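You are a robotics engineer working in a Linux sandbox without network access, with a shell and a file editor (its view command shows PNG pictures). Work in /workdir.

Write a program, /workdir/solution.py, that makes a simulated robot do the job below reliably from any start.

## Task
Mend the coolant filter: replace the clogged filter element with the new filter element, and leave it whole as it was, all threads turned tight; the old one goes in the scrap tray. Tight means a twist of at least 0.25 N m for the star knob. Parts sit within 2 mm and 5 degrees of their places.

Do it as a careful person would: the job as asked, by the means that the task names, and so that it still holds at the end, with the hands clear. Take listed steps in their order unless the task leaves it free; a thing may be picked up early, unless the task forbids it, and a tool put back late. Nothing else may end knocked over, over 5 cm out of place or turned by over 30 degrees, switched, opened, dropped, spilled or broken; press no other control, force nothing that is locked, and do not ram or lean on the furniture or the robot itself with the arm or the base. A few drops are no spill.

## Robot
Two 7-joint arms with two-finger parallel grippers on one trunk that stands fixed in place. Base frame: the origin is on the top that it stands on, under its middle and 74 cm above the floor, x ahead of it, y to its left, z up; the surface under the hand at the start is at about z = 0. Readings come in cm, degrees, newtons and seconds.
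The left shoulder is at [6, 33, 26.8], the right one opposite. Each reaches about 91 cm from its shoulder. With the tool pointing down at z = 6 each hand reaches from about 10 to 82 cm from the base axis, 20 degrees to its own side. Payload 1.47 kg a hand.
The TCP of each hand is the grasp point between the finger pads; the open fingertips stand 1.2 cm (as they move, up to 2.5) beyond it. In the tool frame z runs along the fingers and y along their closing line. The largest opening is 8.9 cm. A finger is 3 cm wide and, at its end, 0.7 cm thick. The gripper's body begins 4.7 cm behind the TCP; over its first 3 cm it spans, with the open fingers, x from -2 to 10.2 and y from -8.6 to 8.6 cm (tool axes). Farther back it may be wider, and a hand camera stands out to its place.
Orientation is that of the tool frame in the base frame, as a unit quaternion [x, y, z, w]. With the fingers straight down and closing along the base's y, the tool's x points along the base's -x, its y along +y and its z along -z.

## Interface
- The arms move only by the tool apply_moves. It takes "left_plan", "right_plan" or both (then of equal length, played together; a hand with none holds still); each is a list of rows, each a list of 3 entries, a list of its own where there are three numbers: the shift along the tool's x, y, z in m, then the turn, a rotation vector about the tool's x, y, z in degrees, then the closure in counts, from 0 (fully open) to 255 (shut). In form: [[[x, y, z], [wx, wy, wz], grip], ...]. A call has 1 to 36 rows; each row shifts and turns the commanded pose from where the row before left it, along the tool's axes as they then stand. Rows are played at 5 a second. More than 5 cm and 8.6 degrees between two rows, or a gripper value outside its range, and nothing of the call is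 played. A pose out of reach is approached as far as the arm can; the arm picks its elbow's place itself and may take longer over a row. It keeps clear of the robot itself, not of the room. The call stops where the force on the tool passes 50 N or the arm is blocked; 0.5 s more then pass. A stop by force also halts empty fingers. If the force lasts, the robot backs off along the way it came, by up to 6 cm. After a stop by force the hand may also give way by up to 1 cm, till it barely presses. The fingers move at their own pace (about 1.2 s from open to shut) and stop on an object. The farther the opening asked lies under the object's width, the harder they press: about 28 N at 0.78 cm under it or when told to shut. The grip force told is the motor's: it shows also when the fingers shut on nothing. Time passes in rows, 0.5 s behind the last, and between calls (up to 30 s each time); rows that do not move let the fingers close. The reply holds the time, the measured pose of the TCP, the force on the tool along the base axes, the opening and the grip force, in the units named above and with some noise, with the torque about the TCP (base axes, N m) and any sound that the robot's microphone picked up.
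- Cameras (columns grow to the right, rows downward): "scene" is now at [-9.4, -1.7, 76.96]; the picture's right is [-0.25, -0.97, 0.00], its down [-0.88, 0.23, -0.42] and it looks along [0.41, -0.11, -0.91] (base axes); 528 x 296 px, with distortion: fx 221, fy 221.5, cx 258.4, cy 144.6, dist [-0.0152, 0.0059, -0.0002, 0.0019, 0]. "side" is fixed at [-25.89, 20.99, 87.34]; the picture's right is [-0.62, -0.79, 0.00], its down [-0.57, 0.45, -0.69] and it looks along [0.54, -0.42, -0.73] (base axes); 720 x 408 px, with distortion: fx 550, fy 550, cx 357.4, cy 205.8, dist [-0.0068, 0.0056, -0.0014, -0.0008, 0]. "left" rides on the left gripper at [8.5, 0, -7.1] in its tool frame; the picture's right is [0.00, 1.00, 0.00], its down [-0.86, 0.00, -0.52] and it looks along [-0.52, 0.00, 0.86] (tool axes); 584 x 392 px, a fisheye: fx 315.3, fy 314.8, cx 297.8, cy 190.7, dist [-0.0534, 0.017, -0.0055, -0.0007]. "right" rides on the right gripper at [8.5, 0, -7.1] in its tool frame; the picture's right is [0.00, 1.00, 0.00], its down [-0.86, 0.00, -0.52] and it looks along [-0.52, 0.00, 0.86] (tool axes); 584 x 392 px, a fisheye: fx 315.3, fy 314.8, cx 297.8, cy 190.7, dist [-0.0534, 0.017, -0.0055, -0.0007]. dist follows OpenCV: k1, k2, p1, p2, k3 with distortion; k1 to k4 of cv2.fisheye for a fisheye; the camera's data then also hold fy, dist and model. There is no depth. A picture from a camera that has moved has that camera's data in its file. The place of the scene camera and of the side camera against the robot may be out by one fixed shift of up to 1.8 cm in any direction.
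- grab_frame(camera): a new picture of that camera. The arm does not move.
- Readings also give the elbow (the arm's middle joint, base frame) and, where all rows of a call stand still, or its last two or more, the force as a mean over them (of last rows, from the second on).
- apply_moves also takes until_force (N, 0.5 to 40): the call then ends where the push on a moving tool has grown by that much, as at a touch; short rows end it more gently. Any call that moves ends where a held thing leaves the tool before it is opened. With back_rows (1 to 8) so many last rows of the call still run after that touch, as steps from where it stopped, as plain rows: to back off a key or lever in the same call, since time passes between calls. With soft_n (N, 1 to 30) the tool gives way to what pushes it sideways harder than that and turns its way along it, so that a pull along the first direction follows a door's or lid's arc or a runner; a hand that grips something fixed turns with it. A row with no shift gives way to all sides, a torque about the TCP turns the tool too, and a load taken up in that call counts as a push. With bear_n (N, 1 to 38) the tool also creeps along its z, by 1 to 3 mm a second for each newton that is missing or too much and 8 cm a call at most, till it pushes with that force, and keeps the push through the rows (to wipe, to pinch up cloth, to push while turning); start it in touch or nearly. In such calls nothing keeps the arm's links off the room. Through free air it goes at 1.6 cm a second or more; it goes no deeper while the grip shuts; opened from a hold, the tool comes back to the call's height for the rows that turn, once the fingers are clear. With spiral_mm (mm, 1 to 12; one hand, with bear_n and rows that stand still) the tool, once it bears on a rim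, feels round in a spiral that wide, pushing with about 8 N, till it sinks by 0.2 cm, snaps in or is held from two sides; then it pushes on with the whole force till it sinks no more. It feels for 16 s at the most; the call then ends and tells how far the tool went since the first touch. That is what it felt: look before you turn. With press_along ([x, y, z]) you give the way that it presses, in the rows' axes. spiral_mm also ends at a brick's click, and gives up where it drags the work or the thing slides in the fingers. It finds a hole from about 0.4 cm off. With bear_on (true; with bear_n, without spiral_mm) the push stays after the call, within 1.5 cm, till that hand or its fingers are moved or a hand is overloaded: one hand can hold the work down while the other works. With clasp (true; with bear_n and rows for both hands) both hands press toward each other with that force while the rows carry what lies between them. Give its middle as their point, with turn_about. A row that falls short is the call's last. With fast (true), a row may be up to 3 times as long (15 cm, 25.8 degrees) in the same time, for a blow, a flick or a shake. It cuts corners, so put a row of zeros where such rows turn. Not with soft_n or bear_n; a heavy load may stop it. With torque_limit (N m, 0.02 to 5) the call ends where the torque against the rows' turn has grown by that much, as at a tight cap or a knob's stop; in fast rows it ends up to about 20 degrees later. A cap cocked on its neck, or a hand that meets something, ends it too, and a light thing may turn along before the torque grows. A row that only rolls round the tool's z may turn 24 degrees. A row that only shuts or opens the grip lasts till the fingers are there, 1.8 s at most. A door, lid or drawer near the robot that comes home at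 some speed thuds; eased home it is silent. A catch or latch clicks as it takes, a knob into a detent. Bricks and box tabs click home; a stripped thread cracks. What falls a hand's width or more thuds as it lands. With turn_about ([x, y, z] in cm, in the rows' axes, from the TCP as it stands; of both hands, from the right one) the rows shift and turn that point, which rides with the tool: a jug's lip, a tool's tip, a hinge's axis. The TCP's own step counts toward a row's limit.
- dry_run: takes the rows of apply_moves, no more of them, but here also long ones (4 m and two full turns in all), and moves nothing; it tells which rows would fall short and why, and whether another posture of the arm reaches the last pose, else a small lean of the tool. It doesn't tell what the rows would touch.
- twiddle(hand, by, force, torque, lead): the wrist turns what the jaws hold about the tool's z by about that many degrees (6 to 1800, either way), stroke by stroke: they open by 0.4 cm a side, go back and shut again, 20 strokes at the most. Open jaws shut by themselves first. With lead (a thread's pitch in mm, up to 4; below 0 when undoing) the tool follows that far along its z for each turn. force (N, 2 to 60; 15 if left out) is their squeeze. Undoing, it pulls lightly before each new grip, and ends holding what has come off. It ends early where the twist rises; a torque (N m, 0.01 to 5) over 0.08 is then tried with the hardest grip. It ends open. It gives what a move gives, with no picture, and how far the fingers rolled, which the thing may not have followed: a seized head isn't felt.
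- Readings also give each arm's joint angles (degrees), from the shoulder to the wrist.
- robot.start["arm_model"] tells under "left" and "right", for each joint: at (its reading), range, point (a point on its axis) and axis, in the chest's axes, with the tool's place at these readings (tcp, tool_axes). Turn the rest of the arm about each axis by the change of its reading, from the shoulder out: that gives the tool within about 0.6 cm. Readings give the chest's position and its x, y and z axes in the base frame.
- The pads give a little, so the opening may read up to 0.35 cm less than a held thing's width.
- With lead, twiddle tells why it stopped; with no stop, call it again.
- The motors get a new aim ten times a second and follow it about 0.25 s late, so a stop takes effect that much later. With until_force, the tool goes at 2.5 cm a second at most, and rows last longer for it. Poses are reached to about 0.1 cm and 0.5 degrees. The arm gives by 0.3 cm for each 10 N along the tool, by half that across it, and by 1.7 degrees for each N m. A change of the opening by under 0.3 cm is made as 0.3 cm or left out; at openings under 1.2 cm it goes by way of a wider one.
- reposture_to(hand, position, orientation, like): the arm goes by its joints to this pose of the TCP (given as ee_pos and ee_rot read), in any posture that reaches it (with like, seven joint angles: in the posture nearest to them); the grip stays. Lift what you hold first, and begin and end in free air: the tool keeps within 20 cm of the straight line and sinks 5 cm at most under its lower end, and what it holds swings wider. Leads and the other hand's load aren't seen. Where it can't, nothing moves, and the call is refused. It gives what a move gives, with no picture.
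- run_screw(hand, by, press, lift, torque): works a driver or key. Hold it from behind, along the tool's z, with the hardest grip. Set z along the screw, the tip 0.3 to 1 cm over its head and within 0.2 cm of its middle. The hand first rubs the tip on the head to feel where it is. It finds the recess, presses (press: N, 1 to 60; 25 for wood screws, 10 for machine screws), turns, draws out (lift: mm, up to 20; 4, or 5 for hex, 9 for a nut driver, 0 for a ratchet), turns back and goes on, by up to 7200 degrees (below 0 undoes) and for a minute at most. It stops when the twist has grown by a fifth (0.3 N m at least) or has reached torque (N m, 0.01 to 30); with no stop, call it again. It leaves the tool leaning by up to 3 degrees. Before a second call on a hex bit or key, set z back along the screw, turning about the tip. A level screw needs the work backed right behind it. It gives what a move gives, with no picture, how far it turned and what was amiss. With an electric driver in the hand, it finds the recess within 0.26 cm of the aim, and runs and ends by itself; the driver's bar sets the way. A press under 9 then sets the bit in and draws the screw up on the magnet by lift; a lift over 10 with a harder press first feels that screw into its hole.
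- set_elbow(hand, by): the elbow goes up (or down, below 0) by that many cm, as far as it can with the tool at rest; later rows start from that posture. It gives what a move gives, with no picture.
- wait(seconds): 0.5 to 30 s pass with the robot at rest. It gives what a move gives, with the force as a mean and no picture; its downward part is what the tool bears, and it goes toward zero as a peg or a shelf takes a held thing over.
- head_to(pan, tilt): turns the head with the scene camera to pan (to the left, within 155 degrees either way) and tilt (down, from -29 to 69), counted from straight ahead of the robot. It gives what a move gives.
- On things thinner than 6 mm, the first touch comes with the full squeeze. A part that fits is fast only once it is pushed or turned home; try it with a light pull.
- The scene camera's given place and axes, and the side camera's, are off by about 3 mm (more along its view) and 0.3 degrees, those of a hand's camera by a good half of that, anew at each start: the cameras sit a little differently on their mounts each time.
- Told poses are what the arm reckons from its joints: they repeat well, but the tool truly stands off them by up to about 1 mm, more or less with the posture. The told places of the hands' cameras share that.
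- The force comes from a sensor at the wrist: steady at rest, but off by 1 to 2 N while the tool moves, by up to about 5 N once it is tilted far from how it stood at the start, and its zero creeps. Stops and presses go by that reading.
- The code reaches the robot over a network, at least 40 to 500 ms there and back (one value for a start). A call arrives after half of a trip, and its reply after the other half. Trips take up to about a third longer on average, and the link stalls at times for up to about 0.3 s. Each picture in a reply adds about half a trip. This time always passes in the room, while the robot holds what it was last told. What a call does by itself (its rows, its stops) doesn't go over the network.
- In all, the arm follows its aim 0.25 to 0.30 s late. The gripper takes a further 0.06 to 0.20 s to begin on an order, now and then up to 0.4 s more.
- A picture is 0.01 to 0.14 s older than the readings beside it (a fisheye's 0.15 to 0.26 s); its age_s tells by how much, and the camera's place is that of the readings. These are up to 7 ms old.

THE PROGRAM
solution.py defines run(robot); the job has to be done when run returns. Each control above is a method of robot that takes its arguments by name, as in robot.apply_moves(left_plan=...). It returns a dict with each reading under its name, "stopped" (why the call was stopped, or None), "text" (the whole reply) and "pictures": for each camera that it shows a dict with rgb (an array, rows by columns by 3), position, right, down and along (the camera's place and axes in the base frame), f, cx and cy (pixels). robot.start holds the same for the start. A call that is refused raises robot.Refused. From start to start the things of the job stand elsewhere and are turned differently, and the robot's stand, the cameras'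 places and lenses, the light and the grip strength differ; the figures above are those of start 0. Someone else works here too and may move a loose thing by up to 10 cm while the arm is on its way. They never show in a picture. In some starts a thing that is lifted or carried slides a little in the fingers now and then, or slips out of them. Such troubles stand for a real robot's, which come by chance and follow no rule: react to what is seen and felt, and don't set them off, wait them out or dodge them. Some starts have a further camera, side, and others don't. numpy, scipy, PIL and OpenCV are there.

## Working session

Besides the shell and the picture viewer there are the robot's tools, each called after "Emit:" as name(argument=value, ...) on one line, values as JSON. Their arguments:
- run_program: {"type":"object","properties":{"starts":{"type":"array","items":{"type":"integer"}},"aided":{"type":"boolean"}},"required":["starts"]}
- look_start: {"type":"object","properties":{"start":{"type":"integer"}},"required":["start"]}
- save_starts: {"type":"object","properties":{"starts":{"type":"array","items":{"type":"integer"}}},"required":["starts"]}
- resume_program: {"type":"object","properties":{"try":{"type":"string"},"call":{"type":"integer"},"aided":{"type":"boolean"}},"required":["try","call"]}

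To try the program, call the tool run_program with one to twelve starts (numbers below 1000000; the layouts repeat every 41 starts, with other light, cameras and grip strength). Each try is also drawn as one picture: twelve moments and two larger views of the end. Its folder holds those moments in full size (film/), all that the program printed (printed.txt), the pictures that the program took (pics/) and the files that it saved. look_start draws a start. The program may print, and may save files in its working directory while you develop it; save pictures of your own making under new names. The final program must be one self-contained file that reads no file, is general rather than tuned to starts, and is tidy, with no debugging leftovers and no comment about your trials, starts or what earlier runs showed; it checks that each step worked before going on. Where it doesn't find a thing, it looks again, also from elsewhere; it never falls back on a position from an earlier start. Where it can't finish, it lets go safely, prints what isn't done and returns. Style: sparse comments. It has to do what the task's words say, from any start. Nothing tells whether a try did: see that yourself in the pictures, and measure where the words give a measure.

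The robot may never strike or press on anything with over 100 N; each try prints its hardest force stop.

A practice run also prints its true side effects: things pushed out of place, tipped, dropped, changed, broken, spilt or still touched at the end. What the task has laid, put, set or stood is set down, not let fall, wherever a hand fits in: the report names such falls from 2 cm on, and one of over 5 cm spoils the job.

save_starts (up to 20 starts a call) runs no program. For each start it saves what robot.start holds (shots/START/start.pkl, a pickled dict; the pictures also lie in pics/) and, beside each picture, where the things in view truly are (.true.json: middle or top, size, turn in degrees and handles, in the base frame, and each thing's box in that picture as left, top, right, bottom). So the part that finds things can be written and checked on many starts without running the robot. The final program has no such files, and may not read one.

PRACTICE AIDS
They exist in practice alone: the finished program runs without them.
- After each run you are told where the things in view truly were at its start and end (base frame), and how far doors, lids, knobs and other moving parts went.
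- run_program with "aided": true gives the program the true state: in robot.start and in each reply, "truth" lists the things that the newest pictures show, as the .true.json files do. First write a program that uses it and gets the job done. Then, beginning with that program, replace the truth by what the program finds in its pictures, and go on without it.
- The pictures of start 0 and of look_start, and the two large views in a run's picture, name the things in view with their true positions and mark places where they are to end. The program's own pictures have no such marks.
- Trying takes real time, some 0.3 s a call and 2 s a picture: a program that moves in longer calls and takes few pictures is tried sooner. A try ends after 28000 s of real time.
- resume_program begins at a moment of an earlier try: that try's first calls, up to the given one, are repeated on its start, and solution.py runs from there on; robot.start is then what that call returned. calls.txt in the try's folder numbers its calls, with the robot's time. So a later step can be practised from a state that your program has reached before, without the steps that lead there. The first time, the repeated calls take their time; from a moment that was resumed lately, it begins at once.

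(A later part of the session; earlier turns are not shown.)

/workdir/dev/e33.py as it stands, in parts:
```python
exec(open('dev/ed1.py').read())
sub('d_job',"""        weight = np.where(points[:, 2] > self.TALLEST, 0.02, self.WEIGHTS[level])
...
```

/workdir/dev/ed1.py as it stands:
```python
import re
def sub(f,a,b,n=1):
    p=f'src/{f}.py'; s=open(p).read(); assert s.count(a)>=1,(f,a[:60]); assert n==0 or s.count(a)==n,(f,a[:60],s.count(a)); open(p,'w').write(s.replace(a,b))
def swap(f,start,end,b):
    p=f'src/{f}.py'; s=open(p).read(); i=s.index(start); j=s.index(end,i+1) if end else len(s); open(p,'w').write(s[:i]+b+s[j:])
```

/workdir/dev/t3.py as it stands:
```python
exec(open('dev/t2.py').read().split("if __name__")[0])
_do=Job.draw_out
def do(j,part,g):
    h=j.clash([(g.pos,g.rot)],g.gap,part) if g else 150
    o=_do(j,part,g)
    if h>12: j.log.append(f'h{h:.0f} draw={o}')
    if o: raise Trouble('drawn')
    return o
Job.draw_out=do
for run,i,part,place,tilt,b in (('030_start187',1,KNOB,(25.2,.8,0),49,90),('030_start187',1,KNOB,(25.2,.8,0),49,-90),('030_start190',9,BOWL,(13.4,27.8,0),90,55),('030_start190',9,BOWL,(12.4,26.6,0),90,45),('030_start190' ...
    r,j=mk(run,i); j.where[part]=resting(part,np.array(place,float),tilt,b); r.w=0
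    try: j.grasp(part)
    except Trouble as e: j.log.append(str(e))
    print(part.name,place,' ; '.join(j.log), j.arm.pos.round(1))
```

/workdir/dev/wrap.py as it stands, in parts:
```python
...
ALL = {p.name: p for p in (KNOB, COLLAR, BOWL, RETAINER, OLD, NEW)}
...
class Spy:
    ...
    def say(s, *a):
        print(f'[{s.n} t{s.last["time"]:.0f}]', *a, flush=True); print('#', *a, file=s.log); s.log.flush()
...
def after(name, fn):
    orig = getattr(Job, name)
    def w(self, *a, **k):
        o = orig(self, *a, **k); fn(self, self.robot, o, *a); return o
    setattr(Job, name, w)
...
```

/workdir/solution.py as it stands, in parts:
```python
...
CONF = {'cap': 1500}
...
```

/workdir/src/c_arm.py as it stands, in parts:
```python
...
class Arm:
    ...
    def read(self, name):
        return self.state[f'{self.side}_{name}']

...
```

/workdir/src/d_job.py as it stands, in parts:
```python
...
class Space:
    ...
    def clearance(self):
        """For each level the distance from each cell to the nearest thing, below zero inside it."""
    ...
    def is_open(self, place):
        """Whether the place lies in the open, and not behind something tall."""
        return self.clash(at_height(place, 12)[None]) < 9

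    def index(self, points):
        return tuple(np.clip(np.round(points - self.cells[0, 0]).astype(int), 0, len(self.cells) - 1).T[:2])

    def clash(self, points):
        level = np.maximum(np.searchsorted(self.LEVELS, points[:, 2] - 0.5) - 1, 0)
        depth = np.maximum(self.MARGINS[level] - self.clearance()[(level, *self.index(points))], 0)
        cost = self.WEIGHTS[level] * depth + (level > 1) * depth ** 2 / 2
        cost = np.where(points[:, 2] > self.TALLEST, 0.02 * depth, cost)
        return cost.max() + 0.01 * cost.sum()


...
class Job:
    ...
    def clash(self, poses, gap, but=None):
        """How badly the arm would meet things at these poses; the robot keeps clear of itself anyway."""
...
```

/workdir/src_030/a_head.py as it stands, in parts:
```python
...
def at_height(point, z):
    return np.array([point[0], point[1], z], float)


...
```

```bash
cd /workdir && cat build.py dev/wrap.py; ls dev; cat dev/inj.py
```

```text
import sys,pickle,zlib,base64
src=''.join(open(f'src/{f}.py').read() for f in ('a_head','b1_parts','b2_vision','c_arm','d_job'))
if sys.argv[1:]!=['final']:
    conf={}; extra=''
    for a in sys.argv[1:]:
        k,v=a.split('=')
        if k=='resume':
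            run,i=v.split(':'); n,d=pickle.load(open(f'runs/{run}/ck{i}.pkl','rb')); conf.update(step=int(i),n0=n,state=base64.b64encode(zlib.compress(pickle.dumps(d))).decode()); print('resume at call',n)
        elif k=='with': extra+=open(f'dev/{v}.py').read()
        else: conf[k]=eval(v)
    src+=f'\nCONF = {conf!r}\n'+open('dev/wrap.py').read()+extra
open('solution.py','w').write(src); compile(src,'solution.py','exec')


# ================================================================ dev wrapper
import json, time, sys, pickle, base64, zlib, traceback
np.set_printoptions(precision=2, suppress=True, linewidth=200)
ALL = {p.name: p for p in (KNOB, COLLAR, BOWL, RETAINER, OLD, NEW)}
class Cap(BaseException): pass
class Spy:
    def __init__(s, r):
        s.r = r; s.start = r.start; s.Refused = r.Refused; s.log = open('log.txt', 'w'); s.n = CONF.get('n0', 0); s.pics = []; s.last = r.start
        s.t0 = time.time(); s.T = {}; s.seen = set(); s.dry = 0; s.job = None; s.cur = 0; s.real = {}
    def say(s, *a):
        print(f'[{s.n} t{s.last["time"]:.0f}]', *a, flush=True); print('#', *a, file=s.log); s.log.flush()
    def __getattr__(s, name):
        def f(**k):
            s.n += 1
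            if time.time() - s.t0 > CONF.get('cap', 2400) or s.n > 3500: raise Cap()
            fr = sys._getframe(1); who = []
            while fr:
                if fr.f_code.co_name not in ('f', 'play', 'follow', 'run', 'step', 'w', 'real_run', '<module>') and 'self' in fr.f_locals and isinstance(fr.f_locals['self'], (Job, Arm)): who.append(fr.f_code.co_name)
                fr = fr.f_back
            who = '<'.join(who[:4]); t = time.time()
            try: o = getattr(s.r, name)(**k)
            except s.Refused as e:
                print(s.n, who, name, 'REFUSED', e, file=s.log); raise
            s.real[name] = s.real.get(name, 0) + time.time() - t
            if name == 'grab_frame':
                s.seen = {t['name'] for t in o.get('truth') or []}; s.T.update({t['name']: t for t in o.get('truth') or []})
                j = s.job
                s.pics.append(dict(n=s.n, cam=k['camera'], label=who, truth=o.get('truth'), err=list(j.arm.camera_error), load=j.load and j.load.part.name, state={a: b for a, b in s.last.items() if a.startswith(('left_', 'right_', 'time'))})); json.dump(s.pics, open('pics.json', 'w'))
                print(s.n, who, 'PIC', file=s.log)
            elif name == 'dry_run':
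                if 'fall short' in o['text']: print(s.n, who, 'dry', o['text'][:170].replace('\n', ' '), file=s.log)
            else:
                s.last = o; h = 'right' if 'right_plan' in k or k.get('hand') == 'right' else 'left'
                extra = [l for l in o['text'].split('\n') if not l.startswith(('left_', 'right_', 'time:', 'chest', 'head pan', 'left joints allow', 'right joints allow'))]
                print(s.n, who, name[:5], h[0], {a: b for a, b in k.items() if 'plan' not in a and a not in ('hand', 'like', 'orientation', 'position')} or '', 't', o['time'], o[h + '_ee_pos'], 'F', o.get(h + '_mean force', o[h + '_wrist_force']), 'Tz', o[h + '_ft_torque'][2], 'w', o[h + '_gripper_width'], o[h + '_grip_force'], 'J', [round(x) for x in o[h + '_joint angles']], ' / '.join(extra)[:260], file=s.log)
            s.log.flush(); return o
        return f
    def err(s, part, pose):
        t = s.T.get(part.name)
        if pose is None or t is None: return f'{pose and pose.at(part.height / 2)} truth {t and (t["centre"], t["tilt"])}'
        return f'{pose.at(part.height / 2)} err {pose.at(part.height / 2) - t["centre"]} tilt {pose.tilt:.0f}/{t["tilt"]}' + ('' if part.name in s.seen else ' (unseen)')
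def dump(j):
    return dict(where={p.name: (q.foot, q.rot.as_quat()) for p, q in j.where.items()}, unsure=[p.name for p in j.unsure], side=j.arm.side, err=j.arm.camera_error, closure=j.arm.closure,
                rest={k: v for k, v in vars(j).items() if k not in ('robot', 'arms', 'arm', 'where', 'unsure', 'space', 'load', 'spoilt_moves', 'base', 'tray')}, free=j.space.free, base=[vars(b) for b in j.base], tray=vars(j.tray))
def undump(j, d):
    j.where = {ALL[n]: Pose(f, Rotation.from_quat(q)) for n, (f, q) in d['where'].items()}; j.unsure = {ALL[n] for n in d['unsure']}
    j.arm = next(a for a in j.arms if a.side == d['side']); j.arm.camera_error = d['err']; j.arm.closure = d['closure']; vars(j).update(d['rest']); j.space.free = d['free']; j.base = [Block(**b) for b in d['base']]; j.tray = Block(**d['tray']); j.arm.beyond = j.space.beyond
def after(name, fn):
    orig = getattr(Job, name)
    def w(self, *a, **k):
        o = orig(self, *a, **k); fn(self, self.robot, o, *a); return o
    setattr(Job, name, w)
def held(j): return Pose(j.arm.pos, j.arm.rot) * j.load.pose
after('find_filter', lambda j, s, o: s.say('axis', j.axis, 'err', j.axis[:2] - s.T['filter bowl']['centre'][:2] if 'filter bowl' in s.T else '', 'base', j.base[0].yaw, 'wall', round(-j.arm.beyond(j.arm.shoulder), 1), 'cam', j.arm.camera_error[:3], np.degrees(j.arm.camera_error[3:])))
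after('seek_tray', lambda j, s, o, *a: s.say('tray', j.tray.middle, j.tray.yaw, s.T.get('scrap tray', {}).get('centre'), s.T.get('scrap tray', {}).get('yaw')))
after('seek', lambda j, s, o, p: s.say('seek', p.name, s.err(p, j.where[p])))
after('inspect', lambda j, s, o, p, place, *a: s.say('  inspect', p.name, place, '->', round(o[0], 2), s.err(p, o[1])))
after('confirm', lambda j, s, o, p: s.say('  confirm', p.name, o, s.err(p, j.where[p])))
after('note_load', lambda j, s, o, p, *a: s.say('  took', p.name, 'w', j.arm.width, s.err(p, held(j)), 'seen-taken', j.load.seen.at(p.height / 2) - j.load.taken.at(p.height / 2), round(slant(j.load.seen.axis) - slant(j.load.taken.axis), 1)))
after('check_load', lambda j, s, o: s.say('  load', j.load.part.name, 'w', j.arm.width, s.err(j.load.part, held(j)), 'SLID' * (j.load.pose is not j.load.taken), 'UNSURE' * (not j.load.sure)))
def chosen(j, s, m, *a):
    if m and j.base and (m.cost > 4 and len(a) > 1 or j.load and abs(slant(j.load.pose.axis)) > 8): s.say('    move', round(m.cost, 1), 'polar', j.arm.polar(m.pos, m.rot).round(), 'overhang', round(j.arm.overhang(m.pos, m.rot)))
after('choose', chosen)
_init, _steps = Job.__init__, Job.steps
def init(self, robot):
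    _init(self, robot); robot.job = self
    if 'state' in CONF: undump(self, pickle.loads(zlib.decompress(base64.b64decode(CONF['state']))))
def steps(self):
    def one(i, name, fn):
        s = self.robot; s.cur = i; s.say(f'STEP {i} {name}  real {time.time() - s.t0:.0f}')
        if i: pickle.dump((s.n, dump(self)), open(f'ck{i}.pkl', 'wb'))
        if i >= CONF.get('stop', 99): raise Cap()
        fn()
    for i, (name, fn) in enumerate(_steps(self)):
        if i >= CONF.get('step', 0): yield name, partial(one, i, name, fn)
Job.__init__, Job.steps = init, steps
real_run = run
def run(robot):
    out = sys.stdout; sys.stdout = open('notes.txt', 'w'); s = Spy(robot)
    if CONF.get('noside'): s.start = {**s.start, 'pictures': {k: v for k, v in s.start['pictures'].items() if k != 'side'}}
    try: real_run(s)
    except Cap: print('CAP reached')
    except Exception: traceback.print_exc(file=sys.stdout)
    s.say('END real', round(time.time() - s.t0), {k: round(v) for k, v in s.real.items()}, 'cpu', round(time.process_time()))
    sys.stdout.close(); sys.stdout = out; print(''.join(l[:110].rstrip() + '\n' for l in open('notes.txt') if not l.startswith(('[', '  ')))[-500:])
aid.py
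base.py
base1.py
cam.py
cf.py
cf2.py
cf3.py
col.py
crop.py
e24.py
e25.py
e26.py
e27.py
e28.py
e29.py
e30.py
e31.py
e32.py
e33.py
ed1.py
el1.py
el2.py
el3.py
el4.py
final_025.py
final_029.py
fk.py
fk2.py
fk3.py
hs.py
hull.py
inj.py
k1.py
k2.py
k3.py
k4.py
k5.py
kin.py
lf.py
lg.sh
lst.py
mont.py
mv.py
off.py
show.sh
sim.py
sl.py
t1.py
t2.py
t3.py
tl.sh
tq.py
tq2.py
v1.py
v2.py
v3.py
v4.py
v5.py
v6.py
v7.py
v8.py
v9.py
wb.py
wb2.py
wrap.py

import random
_play = Arm.play
def play(self, rows, **options):
    s = self.robot; j = s.job
    if not hasattr(s.start, 'x') and 'plan' not in vars(s):
        s.rng = random.Random(int(s.start['pictures']['scene']['rgb'].sum()) + CONF.get('seed', 0)); s.plan = set(s.rng.sample(CONF.get('among', list(range(1, 11))), CONF.get('drops', 3))); s.say('drops planned', s.plan)
    who = [f.name for f in traceback.extract_stack()[-6:]]
    if j.load and self.width > 0.6 and s.cur in s.plan and len(rows) > 8 and not options and ('travel' in who or 'lower_onto' in who):
        s.plan.discard(s.cur); k = s.rng.randint(4, len(rows) - 2); wide = counts(min(self.width + 1.5, MAX_OPEN))
        _play(self, rows[:k - 2] + [[r[0], r[1], wide] for r in rows[k - 2:k]] + [[[0, 0, 0], [0, 0, 0], wide]] * 2)
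        _play(self, self.still(1)); self.state = s.wait(seconds=2); s.say('DROP', j.load.part.name, 'at', self.pos)
        return False
    return _play(self, rows, **options)
Arm.play = play
```

```bash
cd /workdir && python3 - <<'E'
exec(open('dev/ed1.py').read())
sub('d_job',"        return self.clash(at_height(place, 12)[None]) < 9\n","        return self.clearance()[3][self.index(place)] > -3\n")
E
sed -i 's/split("if __name__")\[0\])$/rsplit("if __name__",1)[0])/' dev/t3.py && head -1 dev/t3.py && time python3 dev/t3.py; awk 'length>120{print FILENAME": "FNR}' src/*.py
```

```text
exec(open('dev/t2.py').read().rsplit("if __name__",1)[0])
star knob (25.2, 0.8, 0) GET 3 r37 t61 l0 ; h150 draw=True ; drawn [24.7  0.6 10.1]
star knob (25.2, 0.8, 0) GET 3 r37 t61 l0 ; h150 draw=True ; drawn [24.7  0.6 10.1]
filter bowl (13.4, 27.8, 0) GET 37 r9 t-113 l60 <[((3.2), 35)] sp1 st0> ; GET 6 r9 t-141 l60 ; h24 draw=True ; drawn [14.  28.6 12.3]
filter bowl (12.4, 26.6, 0) GET 37 r9 t-113 l60 <[((3.2), 35)] sp1 st0> ; GET 5 r9 t-142 l60 ; h24 draw=True ; drawn [13.3 27.4 12.3]
star knob (45.3, 6.6, 0) GET 13 r48 t-90 l49 [46.4  7.6  2.8]
new filter element (25.6, 0, 0) GET 133 r37 t130 l-20 <[((2.5), 3), ((1.7), 13), ((1.0), 3)] sp1 st5> ; GET 1 r38 t60 l0 ; h111 draw=True ; drawn [25.1  0.4 10.8]
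filter bowl (26.3, 0, 0) GET 65 r37 t129 l-20 <[((1.7), 3), ((0.9), 3)] sp1 st3> ; GET 0 r38 t30 l0 ; h43 draw=True ; drawn [25.6  0.6 12.2]
filter bowl (6, 4, 0) GET 67 r30 t-134 l15 <[((3.0), 80)] sp2 st0> ; GET 5 r29 t-105 l45 <[((0.9), 80)] sp0 st1> ; h21 draw=True ; drawn [ 5.9  4.4 12.6]
real	0m18.731s
user	0m18.257s
sys	0m0.404s
```

```bash
cd /workdir && head -30 runs/030_start187/notes.txt | cut -c1-200; sed -n 85,112p runs/030_start187/log.txt | cut -c1-200; ls runs/030_start187 | head -30; for s in 1 2; do python3 dev/sim.py $s | tail -8 | cut -c1-220; done
```

```text
[0 t0] STEP 0 find the filter, the tray and the new element  real 0
[0 t0] drops planned {1, 10, 5}
[22 t42] axis [19.48 -0.57  0.  ] err [-0.02 -0.07] base 90 wall 24.2 cam [ 0.09 -0.07  0.06] [-0.18  0.13 -0.01]
[22 t42] tray [ 22.98 -18.57   0.4 ] 100 [23.1, -18.3, 1.5] -79.0
[22 t42] STEP 1 take off the star knob  real 101
[26 t51]   confirm star knob True [19.48 -0.57 14.85] err [-0.02 -0.07  0.05] tilt 0/0
[33 t64]   took star knob w 3.84 [19.5  -0.52 14.85] err [-0.   -0.02  0.05] tilt 0/0 seen-taken [-0.19  0.    0.05] 0.3
[76 t176]   took star knob w 3.81 [19.51 -0.58 16.03] err [ 0.01 -0.08  0.13] tilt 0/0 seen-taken [-0.13  0.    0.1 ] 0.0
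[81 t188] DROP star knob at [25.02 -2.62 18.46]
Trying again: the left arm could not go on
[100 t238]   inspect star knob [25.1   0.31  1.25] -> 0.98 [25.2   0.73  1.54] err [ 0.   -0.07  0.04] tilt 49/47
[100 t238] seek star knob [25.2   0.73  1.54] err [ 0.   -0.07  0.04] tilt 49/47
Trying again: the star knob is out of reach
[120 t302]   inspect star knob [24.91  0.57  1.45] -> 0.97 [25.2   0.73  1.49] err [-0.   -0.07 -0.01] tilt 50/47
[120 t302] seek star knob [25.2   0.73  1.49] err [-0.   -0.07 -0.01] tilt 50/47
Trying again: the star knob is out of reach
[140 t367]   inspect star knob [24.82  0.57  1.45] -> 0.96 [25.21  0.71  1.47] err [ 0.01 -0.09 -0.03] tilt 49/47
[140 t367] seek star knob [25.21  0.71  1.47] err [ 0.01 -0.09 -0.03] tilt 49/47
Trying again: the star knob is out of reach
[160 t431]   inspect star knob [25.53  0.42  1.45] -> 0.86 [25.17  0.84  1.69] err [-0.03  0.04  0.19] tilt 93/47
[170 t450]   inspect star knob [22.38  4.56  1.84] -> 0.0 [21.59  2.73  2.1 ] err [-3.61  1.93  0.6 ] tilt 87/47
[188 t511]   inspect star knob [22.33 -6.1   1.45] -> 0.0 [21.91 -6.01  1.56] err [-3.29 -6.81  0.06] tilt 92/47
[194 t511]   inspect star knob [-6.24  1.5   1.84] -> 0.72 [-7.05  1.03  1.57] err [-32.25   0.23   0.07] tilt 54/47
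[212 t577]   inspect star knob [ 4.   -1.09  1.45] -> 0.65 [ 3.19 -1.83  1.36] err [-22.01  -2.63  -0.14] tilt 44/47
[221 t600]   inspect star knob [17.22 -5.72  2.24] -> 0.0 [17.1  -5.96  1.78] err [-8.1  -6.76  0.28] tilt 85/47
[230 t627]   inspect star knob [ 51.67 -49.39   1.45] -> 0.82 [ 51.3  -48.88   1.97] err [ 26.1  -49.68   0.47] tilt 85/47
[250 t698]   inspect star knob [16.78  4.44  2.24] -> 0.62 [17.32  4.35  1.46] err [-7.88  3.55 -0.04] tilt 55/47
[256 t698]   inspect star knob [-4.63 -2.87  1.84] -> 0.74 [-4.57 -2.65  1.88] err [-29.77  -3.45   0.38] tilt 87/47
[256 t698] seek star knob [25.17  0.84  1.69] err [-0.03  0.04  0.19] tilt 93/47
Trying again: the star knob is out of reach
85 look<look_past_load<survey<seek PIC
87 attempt<survey<seek<one apply l  t 199.4 [25.09, -2.64, 29.87] F [0.05, 0.02, 0.4] Tz 0.0 w 8.85 0.0 J [38, -16, 21, 120, 6, 74, -5] 
88 look<look_past_load<survey<seek PIC
90 attempt<survey<seek<one apply l  t 205.4 [25.06, -2.62, 29.99] F [0.11, 0.19, 0.4] Tz 0.01 w 8.85 0.1 J [51, -15, 10, 120, 2, 74, -122] 
91 look<look_past_load<survey<seek PIC
93 attempt<inspect<seek<one apply l  t 224.8 [24.15, 0.59, 20.03] F [0.26, -0.16, 0.2] Tz 0.01 w 8.85 0.0 J [52, -17, 8, 139, 3, 58, -136] 
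94 look<inspect<seek<one PIC
96 attempt<inspect<seek<one apply l  t 230.3 [24.81, -0.71, 20.05] F [0.33, 0.12, 0.46] Tz 0.0 w 8.85 0.0 J [41, -15, 19, 136, 5, 58, -48] 
97 look<inspect<seek<one PIC
99 attempt<inspect<seek<one apply l  t 238.1 [25.35, 1.22, 20.03] F [0.19, -0.16, 0.42] Tz 0.0 w 8.85 0.1 J [16, -23, 39, 139, 16, 60, 120] 
100 look<inspect<seek<one PIC
#   inspect star knob [25.1   0.31  1.25] -> 0.98 [25.2   0.73  1.54] err [ 0.   -0.07  0.04] tilt 49/47
# seek star knob [25.2   0.73  1.54] err [ 0.   -0.07  0.04] tilt 49/47
101 attempt<rise<reposture<recover apply l  t 247.1 [25.47, 1.27, 37.96] F [0.05, 0.12, 0.85] Tz 0.0 w 8.85 0.1 J [15, -25, 33, 111, 13, 90, 120] 
102 reposture<recover<one repos l  t 250.6 [19.49, -0.58, 35.99] F [0.3, -0.4, 0.5] Tz 0.0 w 8.85 0.1 J [65, -22, 2, 117, 1, 85, -1] 
104 attempt<survey<seek<one apply l  t 256.6 [25.23, 0.78, 30.04] F [0.36, -0.21, 0.56] Tz 0.01 w 8.85 0.2 J [41, -21, 15, 125, 6, 75, 115] 
105 look<look_past_load<survey<seek PIC
107 attempt<survey<seek<one apply l  t 262.5 [25.16, 0.71, 29.97] F [0.5, -0.08, 0.43] Tz 0.0 w 8.85 0.0 J [59, -20, 0, 125, 0, 75, 0] 
108 look<look_past_load<survey<seek PIC
110 attempt<survey<seek<one apply l  t 268.5 [25.23, 0.77, 29.99] F [0.36, -0.17, 0.57] Tz 0.0 w 8.85 0.1 J [79, -21, -17, 125, -6, 75, -115] 
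111 look<look_past_load<survey<seek PIC
113 attempt<inspect<seek<one apply l  t 288.8 [23.86, 0.82, 19.99] F [0.48, -0.28, 0.03] Tz 0.0 w 8.85 0.1 J [80, -19, -18, 140, -7, 58, -128] 
114 look<inspect<seek<one PIC
116 attempt<inspect<seek<one apply l  t 294.3 [24.71, -0.49, 19.99] F [0.37, -0.08, 0.54] Tz 0.01 w 8.85 0.1 J [69, -15, -8, 137, -2, 58, -42] 
117 look<inspect<seek<one PIC
119 attempt<inspect<seek<one apply l  t 302.1 [25.2, 1.58, 19.99] F [0.37, -0.07, 0.66] Tz 0.0 w 8.85 0.1 J [44, -18, 14, 140, 5, 58, 129] 
120 look<inspect<seek<one PIC
#   inspect star knob [24.91  0.57  1.45] -> 0.97 [25.2   0.73  1.49] err [-0.   -0.07 -0.01] tilt 50/47
calls.txt
ck1.pkl
film
film.png
log.txt
notes.txt
pics
pics.json
printed.txt
solution.py
28 bowl 90 [7. 4.] | GET 58 r41 t149 l-20 <[((1.2), 3), ((1.0), 3)] sp2 st11> ; GET 0 r42 t-45 l0 ; GET 58 r41 t149 l-20 <[((1.2), 3), ((1.0), 3)] sp2 st11> ; GET 0 r42 t45 l-0 ; GET 58 r41 t149 l-20 <[((1.2), 3), ((1.0)
28 reta 180 [-7.  2.] | GET 77 r38 t-135 l-0 <[((0.8), 6)] sp1 st0> ; put 10 r52 t120 l0 ; GET 56 r52 t-61 l-15 ; put 16 r54 t136 l37 ; GET 40 r53 t135 l-32 <[] sp10 st8> ; put 25 r48 t62 l60 ; GET 2 r49 t59 l-26 | over 
28 elem 90 [-6.  5.] | GET 81 r35 t-18 l-0 <[((0.9), 3), ((1.6), 4)] sp2 st0> ; GET 1 r35 t-16 l0 ; GET 81 r35 t-18 l-0 <[((0.9), 3), ((1.6), 4)] sp2 st0> ; GET 1 r35 t59 l0 ; GET 81 r35 t-18 l-0 <[((0.9), 3), ((1.6), 4)
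28 knob 180 [21. 11.] | GET 67 r48 t-60 l60 <[] sp20 st3> ; put 16 r49 t59 l-30 ; GET 10 r48 t-120 l-32 ; put 12 r53 t121 l58 ; GET 0 r52 t0 l0 | over -3 calls 51 11s
28 coll 0 [ -7. -23.] | GET 1 r62 t-30 l-0 | over -7 calls 6 2s
28 bowl 180 [-12.  22.] | GET 46 r18 t-108 l60 ; put 16 r50 t57 l-30 ; GET 10 r48 t-119 l-32 ; put 8 r53 t121 l58 ; GET 1 r52 t-75 l-0 | over 0 calls 58 7s
28 reta 180 [-7.  3.] | GET 86 r38 t-135 l0 <[((1.1), 6)] sp1 st0> ; put 10 r52 t120 l0 ; GET 56 r52 t-61 l-15 ; put 16 r54 t136 l37 ; GET 40 r53 t135 l-32 <[] sp10 st8> ; put 25 r48 t62 l60 ; GET 2 r49 t59 l-26 | over -
28 elem 90 [-13. -13.] | GET 22 r51 t-85 l-20 <[((1.1), 35)] sp0 st0> ; put 13 r53 t121 l60 ; GET 1 r52 t-75 l-0 | over -7 calls 27 4s
28 bowl 90 [-3. -7.] | GET 62 r49 t-153 l15 <[((1.3), 3)] sp2 st0> ; GET 0 r47 t-1 l-0 ; GET 62 r49 t-153 l15 <[((1.3), 3)] sp2 st0> ; GET 0 r47 t-31 l0 ; GET 62 r49 t-153 l15 <[((1.3), 3)] sp2 st0> ; GET 1 r47 t-61 l-0 
28 reta 26 [-6. -4.] | GET 77 r44 t62 l0 <[((0.8), 0), ((1.0), 3), ((0.9), 10), ((2.0), 9)] sp1 st0> ; GET 1 r46 t-30 l15 ; GET 77 r44 t62 l0 <[((0.8), 0), ((1.0), 3), ((0.9), 10), ((2.0), 9)] sp1 st0> ; GET 2 r45 t-75 l
28 elem 90 [-8.  1.] | GET 53 r40 t-65 l-20 <[((1.7), 4)] sp0 st0> ; GET 0 r38 t15 l0 ; GET 53 r40 t-65 l-20 <[((1.7), 4)] sp0 st0> ; GET 1 r38 t-75 l-0 ; GET 53 r40 t-65 l-20 <[((1.7), 4)] sp0 st0> ; GET 1 r38 t-105 l0 
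28 knob 90 [-7. 17.] | GET 31 r24 t64 l60 <[((0.9), 6)] sp0 st10> ; put 8 r48 t-74 l-30 ; GET 2 r48 t-75 l-0 | over 0 calls 34 4s
28 coll 0 [-22.  -7.] | GET 0 r46 t0 l-0 | over -7 calls 6 2s
28 bowl 180 [ 22. -13.] | GET 61 r65 t-120 l-30 <[] sp14 st1> ; put 19 r53 t63 l60 ; GET 11 r55 t60 l-20 ; put 8 r53 t121 l60 ; GET 1 r52 t-75 l0 | over -6 calls 47 6s
28 reta 128 [-6.  1.] | GET 93 r38 t-143 l15 <[((1.6), 10)] sp1 st0> ; GET 0 r39 t15 l-0 ; GET 93 r38 t-143 l15 <[((1.6), 10)] sp1 st0> ; GET 1 r39 t-90 l0 ; GET 93 r38 t-143 l15 <[((1.6), 10)] sp1 st0> ; GET 2 r39 t-135
28 elem 90 [-13. -21.] | GET 76 r60 t11 l-20 <[((6.5), 35)] sp1 st1> ; GET 4 r60 t90 l-30 <[((1.2), 35)] sp0 st1> ; GET 76 r60 t11 l-20 <[((6.5), 35)] sp1 st1> ; GET 10 r60 t-105 l30 <[((1.9), 35)] sp0 st1> ; GET 76 r60 
```

```bash
cd /workdir && cat > dev/uns.py <<'E'

_i2 = Job.__init__
def _init2(self, robot):
    _i2(self, robot); self.unsure.add(ALL[CONF['lost']]); self.arm.closure = 0
Job.__init__ = _init2
after('draw_out', lambda j, s, o, p, *a: o and s.say('  DRAWN', p.name))
E
python3 build.py cap=1500 resume=030_start187:1 with=uns "lost='star knob'" stop=2; sed -n 98,101p runs/030_start187/calls.txt | cut -c1-150
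```

```text
resume at call 22
98 231.9 s dry_run
99 238.1 s apply_moves
100 238.5 s grab_frame
101 247.1 s apply_moves
```

Emit:
resume_program(try="030_start187", call=100, aided=true)

```text
start 187: the program ran to its end; ended at 492 s after 102 calls; force stops 0; side effects: none; picture: runs/031_start187/film.png
truly, at the start (base frame, cm): new filter element middle [7.7, -9.4, 3.2], turned -175.0 degrees; filter bowl middle [19.5, -0.5, 8.1], turned -90.0 degrees; sealing collar middle [19.5, -0.5, 13.2], turned -90.0 degrees; star knob middle [19.5, -0.5, 14.8], turned -90.0 degrees; filter scrap top [23.1, -18.3, 0.4], turned -79.0 degrees; leaflet middle [57.2, -18.7, 13.3], turned -93.0 degrees; white air tube middle [28.5, -42.3, 0.4]; white plug middle [42.9, -42.5, 0.6], turned -90.0 degrees; scrap tray middle [23.1, -18.3, 1.5], turned -79.0 degrees; red air tube middle [28.5, -47.8, 0.4]; red plug middle [42.9, -48.0, 0.6], turned -90.0 degrees; white plug middle [14.1, -42.5, 0.6], turned -90.0 degrees; yellow air tube middle [28.5, -53.3, 0.4]; yellow plug middle [42.9, -53.5, 0.6], turned -90.0 degrees; red plug middle [14.1, -48.0, 0.6], turned -90.0 degrees
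truly, at the end (base frame, cm): new filter element middle [7.7, -9.4, 3.2], turned -175.0 degrees; filter bowl middle [19.5, -0.5, 8.1], turned -90.0 degrees; sealing collar middle [19.5, -0.5, 13.2], turned -90.0 degrees; star knob middle [32.9, -7.2, 1.3], turned 132.0 degrees; filter scrap top [23.1, -18.3, 0.4], turned -79.0 degrees; scrap tray middle [23.1, -18.3, 1.5], turned -79.0 degrees; leaflet middle [57.2, -18.7, 13.3], turned -93.0 degrees; white air tube middle [28.5, -42.3, 0.4]; white plug middle [42.9, -42.5, 0.6], turned -90.0 degrees; white plug middle [14.1, -42.5, 0.6], turned -90.0 degrees
CAP reached
```

```bash
cd /workdir && cut -c1-190 runs/031_start187/notes.txt; grep -n -E "draw_out" runs/031_start187/log.txt | cut -c1-260
```

```text
[22 t238] STEP 1 take off the star knob  real 0
[40 t283]   inspect star knob [21.62 -6.47  1.84] -> 0.0 [21.74 -6.59  1.89] err [-3.46 -7.39  0.39] tilt 91/47
[49 t304]   inspect star knob [25.08  0.65  1.45] -> 1.03 [25.19  0.72  1.55] err [-0.01 -0.08  0.05] tilt 50/47
[49 t304] seek star knob [25.19  0.72  1.55] err [-0.01 -0.08  0.05] tilt 50/47
[55 t329]   DRAWN star knob
[74 t375]   inspect star knob [26.78  0.58  1.45] -> 1.29 [26.36  1.11  1.52] err [-0.04 -0.09  0.02] tilt 52/50
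[74 t375] seek star knob [26.36  1.11  1.52] err [-0.04 -0.09  0.02] tilt 52/50
[75 t375]     move 49.1 polar [ 38. -58.   3.  30. -20.] overhang -22
[81 t394]   DRAWN star knob
[100 t443]   inspect star knob [29.33  3.03  1.45] -> 1.29 [29.34  3.08  1.48] err [-0.06 -0.02 -0.02] tilt 50/48
[100 t443] seek star knob [29.34  3.08  1.48] err [-0.06 -0.02 -0.02] tilt 50/48
[101 t443]     move 6.0 polar [ 37. -52.   3.  24. -20.] overhang -21
[105 t456]   confirm star knob True [29.26  3.1   1.48] err [-0.14  0.   -0.02] tilt 50/48
[112 t469]   took star knob w 3.84 [29.25  3.09  1.48] err [-0.15 -0.01 -0.02] tilt 50/48 seen-taken [ 0.02  0.   -0.09] -6.9
[114 t472]     move 6.1 polar [ 48. -54.   3. -61.  31.] overhang -22
[119 t482]   load star knob w 3.84 [33.01 -6.97  9.34] err [ 0.01  0.03 -0.06] tilt 0/3  
[124 t491]   confirm star knob True [32.9  -7.32  1.25] err [-0.   -0.12 -0.05] tilt 0/0
[124 t491] STEP 2 take off the sealing collar  real 423
CAP reached
[124 t491] END real 423 {'dry_run': 89, 'apply_moves': 201, 'grab_frame': 64} cpu 70
23:51 grip<draw_out<approach<grasp apply l  t 313.9 [24.16, 0.87, 19.96] F [0.42, 0.14, 0.54] Tz -0.02 w 0.0 21.9 J [86, -19, -24, 140, -9, 58, -126] 
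24:52 attempt<draw_out<approach<grasp apply l  t 321.3 [24.68, 0.54, 10.26] F [0.75, -0.54, 0.14] Tz 0.0 w 0.0 21.3 J [60, -6, 0, 147, 0, 39, 61] 
25:53 feel<draw_out<approach<grasp apply l {'until_force': 3} t 324.2 [24.68, 0.58, 6.27] F [0.3, 0.4, 1.7] Tz -0.03 w 0.0 21.4 J [59, 0, 1, 148, 0, 32, 61] stopped in row 10 (left hand): the force on the tool changed by as much as was asked; the commanded pos
26:54 draw_out<approach<grasp<take apply l {'bear_n': 4, 'press_along': [0.0, 0.0, 0.9999999999999999]} t 326.8 [28.88, 2.01, 5.99] F [0.3, -0.1, 0.6] Tz -0.01 w 0.0 21.5 J [55, 2, -2, 146, 0, 31, 55] 
27:55 attempt<draw_out<approach<grasp apply l  t 328.6 [28.86, 2.02, 10.21] F [0.18, 0.36, 0.78] Tz 0.01 w 0.0 21.3 J [55, -4, -1, 145, 0, 39, 55] 
45:77 grip<draw_out<approach<grasp apply l  t 384.1 [27.01, 1.53, 20.01] F [0.27, -0.31, 0.49] Tz 0.0 w 0.0 21.1 J [54, -16, 2, 138, 1, 58, 133] 
46:78 attempt<draw_out<approach<grasp apply l  t 387.1 [25.95, 0.79, 10.12] F [0.4, -0.49, 0.21] Tz 0.01 w 0.0 21.3 J [58, -5, 0, 146, 0, 39, 91] 
47:79 feel<draw_out<approach<grasp apply l {'until_force': 3} t 390.1 [26.0, 0.77, 6.21] F [0.3, -0.2, 1.3] Tz 0.0 w 0.0 21.9 J [57, 1, 1, 147, 0, 32, 91] stopped in row 10 (left hand): the force on the tool changed by as much as was asked; the commanded pose 
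48:80 draw_out<approach<grasp<take apply l {'bear_n': 4, 'press_along': [-0.0011233652986062874, 0.0038378316251318, 0.9999920045174475]} t 392.7 [29.45, 3.6, 6.17] F [-0.9, -0.4, 4.2] Tz 0.0 w 0.0 21.5 J [54, 1, -2, 148, 0, 32, 84] 
49:81 attempt<draw_out<approach<grasp apply l  t 394.3 [29.44, 3.7, 9.94] F [-0.2, 0.38, 0.79] Tz 0.0 w 0.0 21.4 J [53, -6, -2, 147, 0, 39, 84] 
```

```bash
cd /workdir && grep "^CONF" runs/030_start187/solution.py | cut -c1-200; cp -r src src_032; python3 build.py cap=4200 with=inj drops=3 seed=11; grep "^CONF" solution.py
```

```text
CONF = {'cap': 3300, 'drops': 3, 'seed': 11}
CONF = {'cap': 4200, 'drops': 3, 'seed': 11}
```

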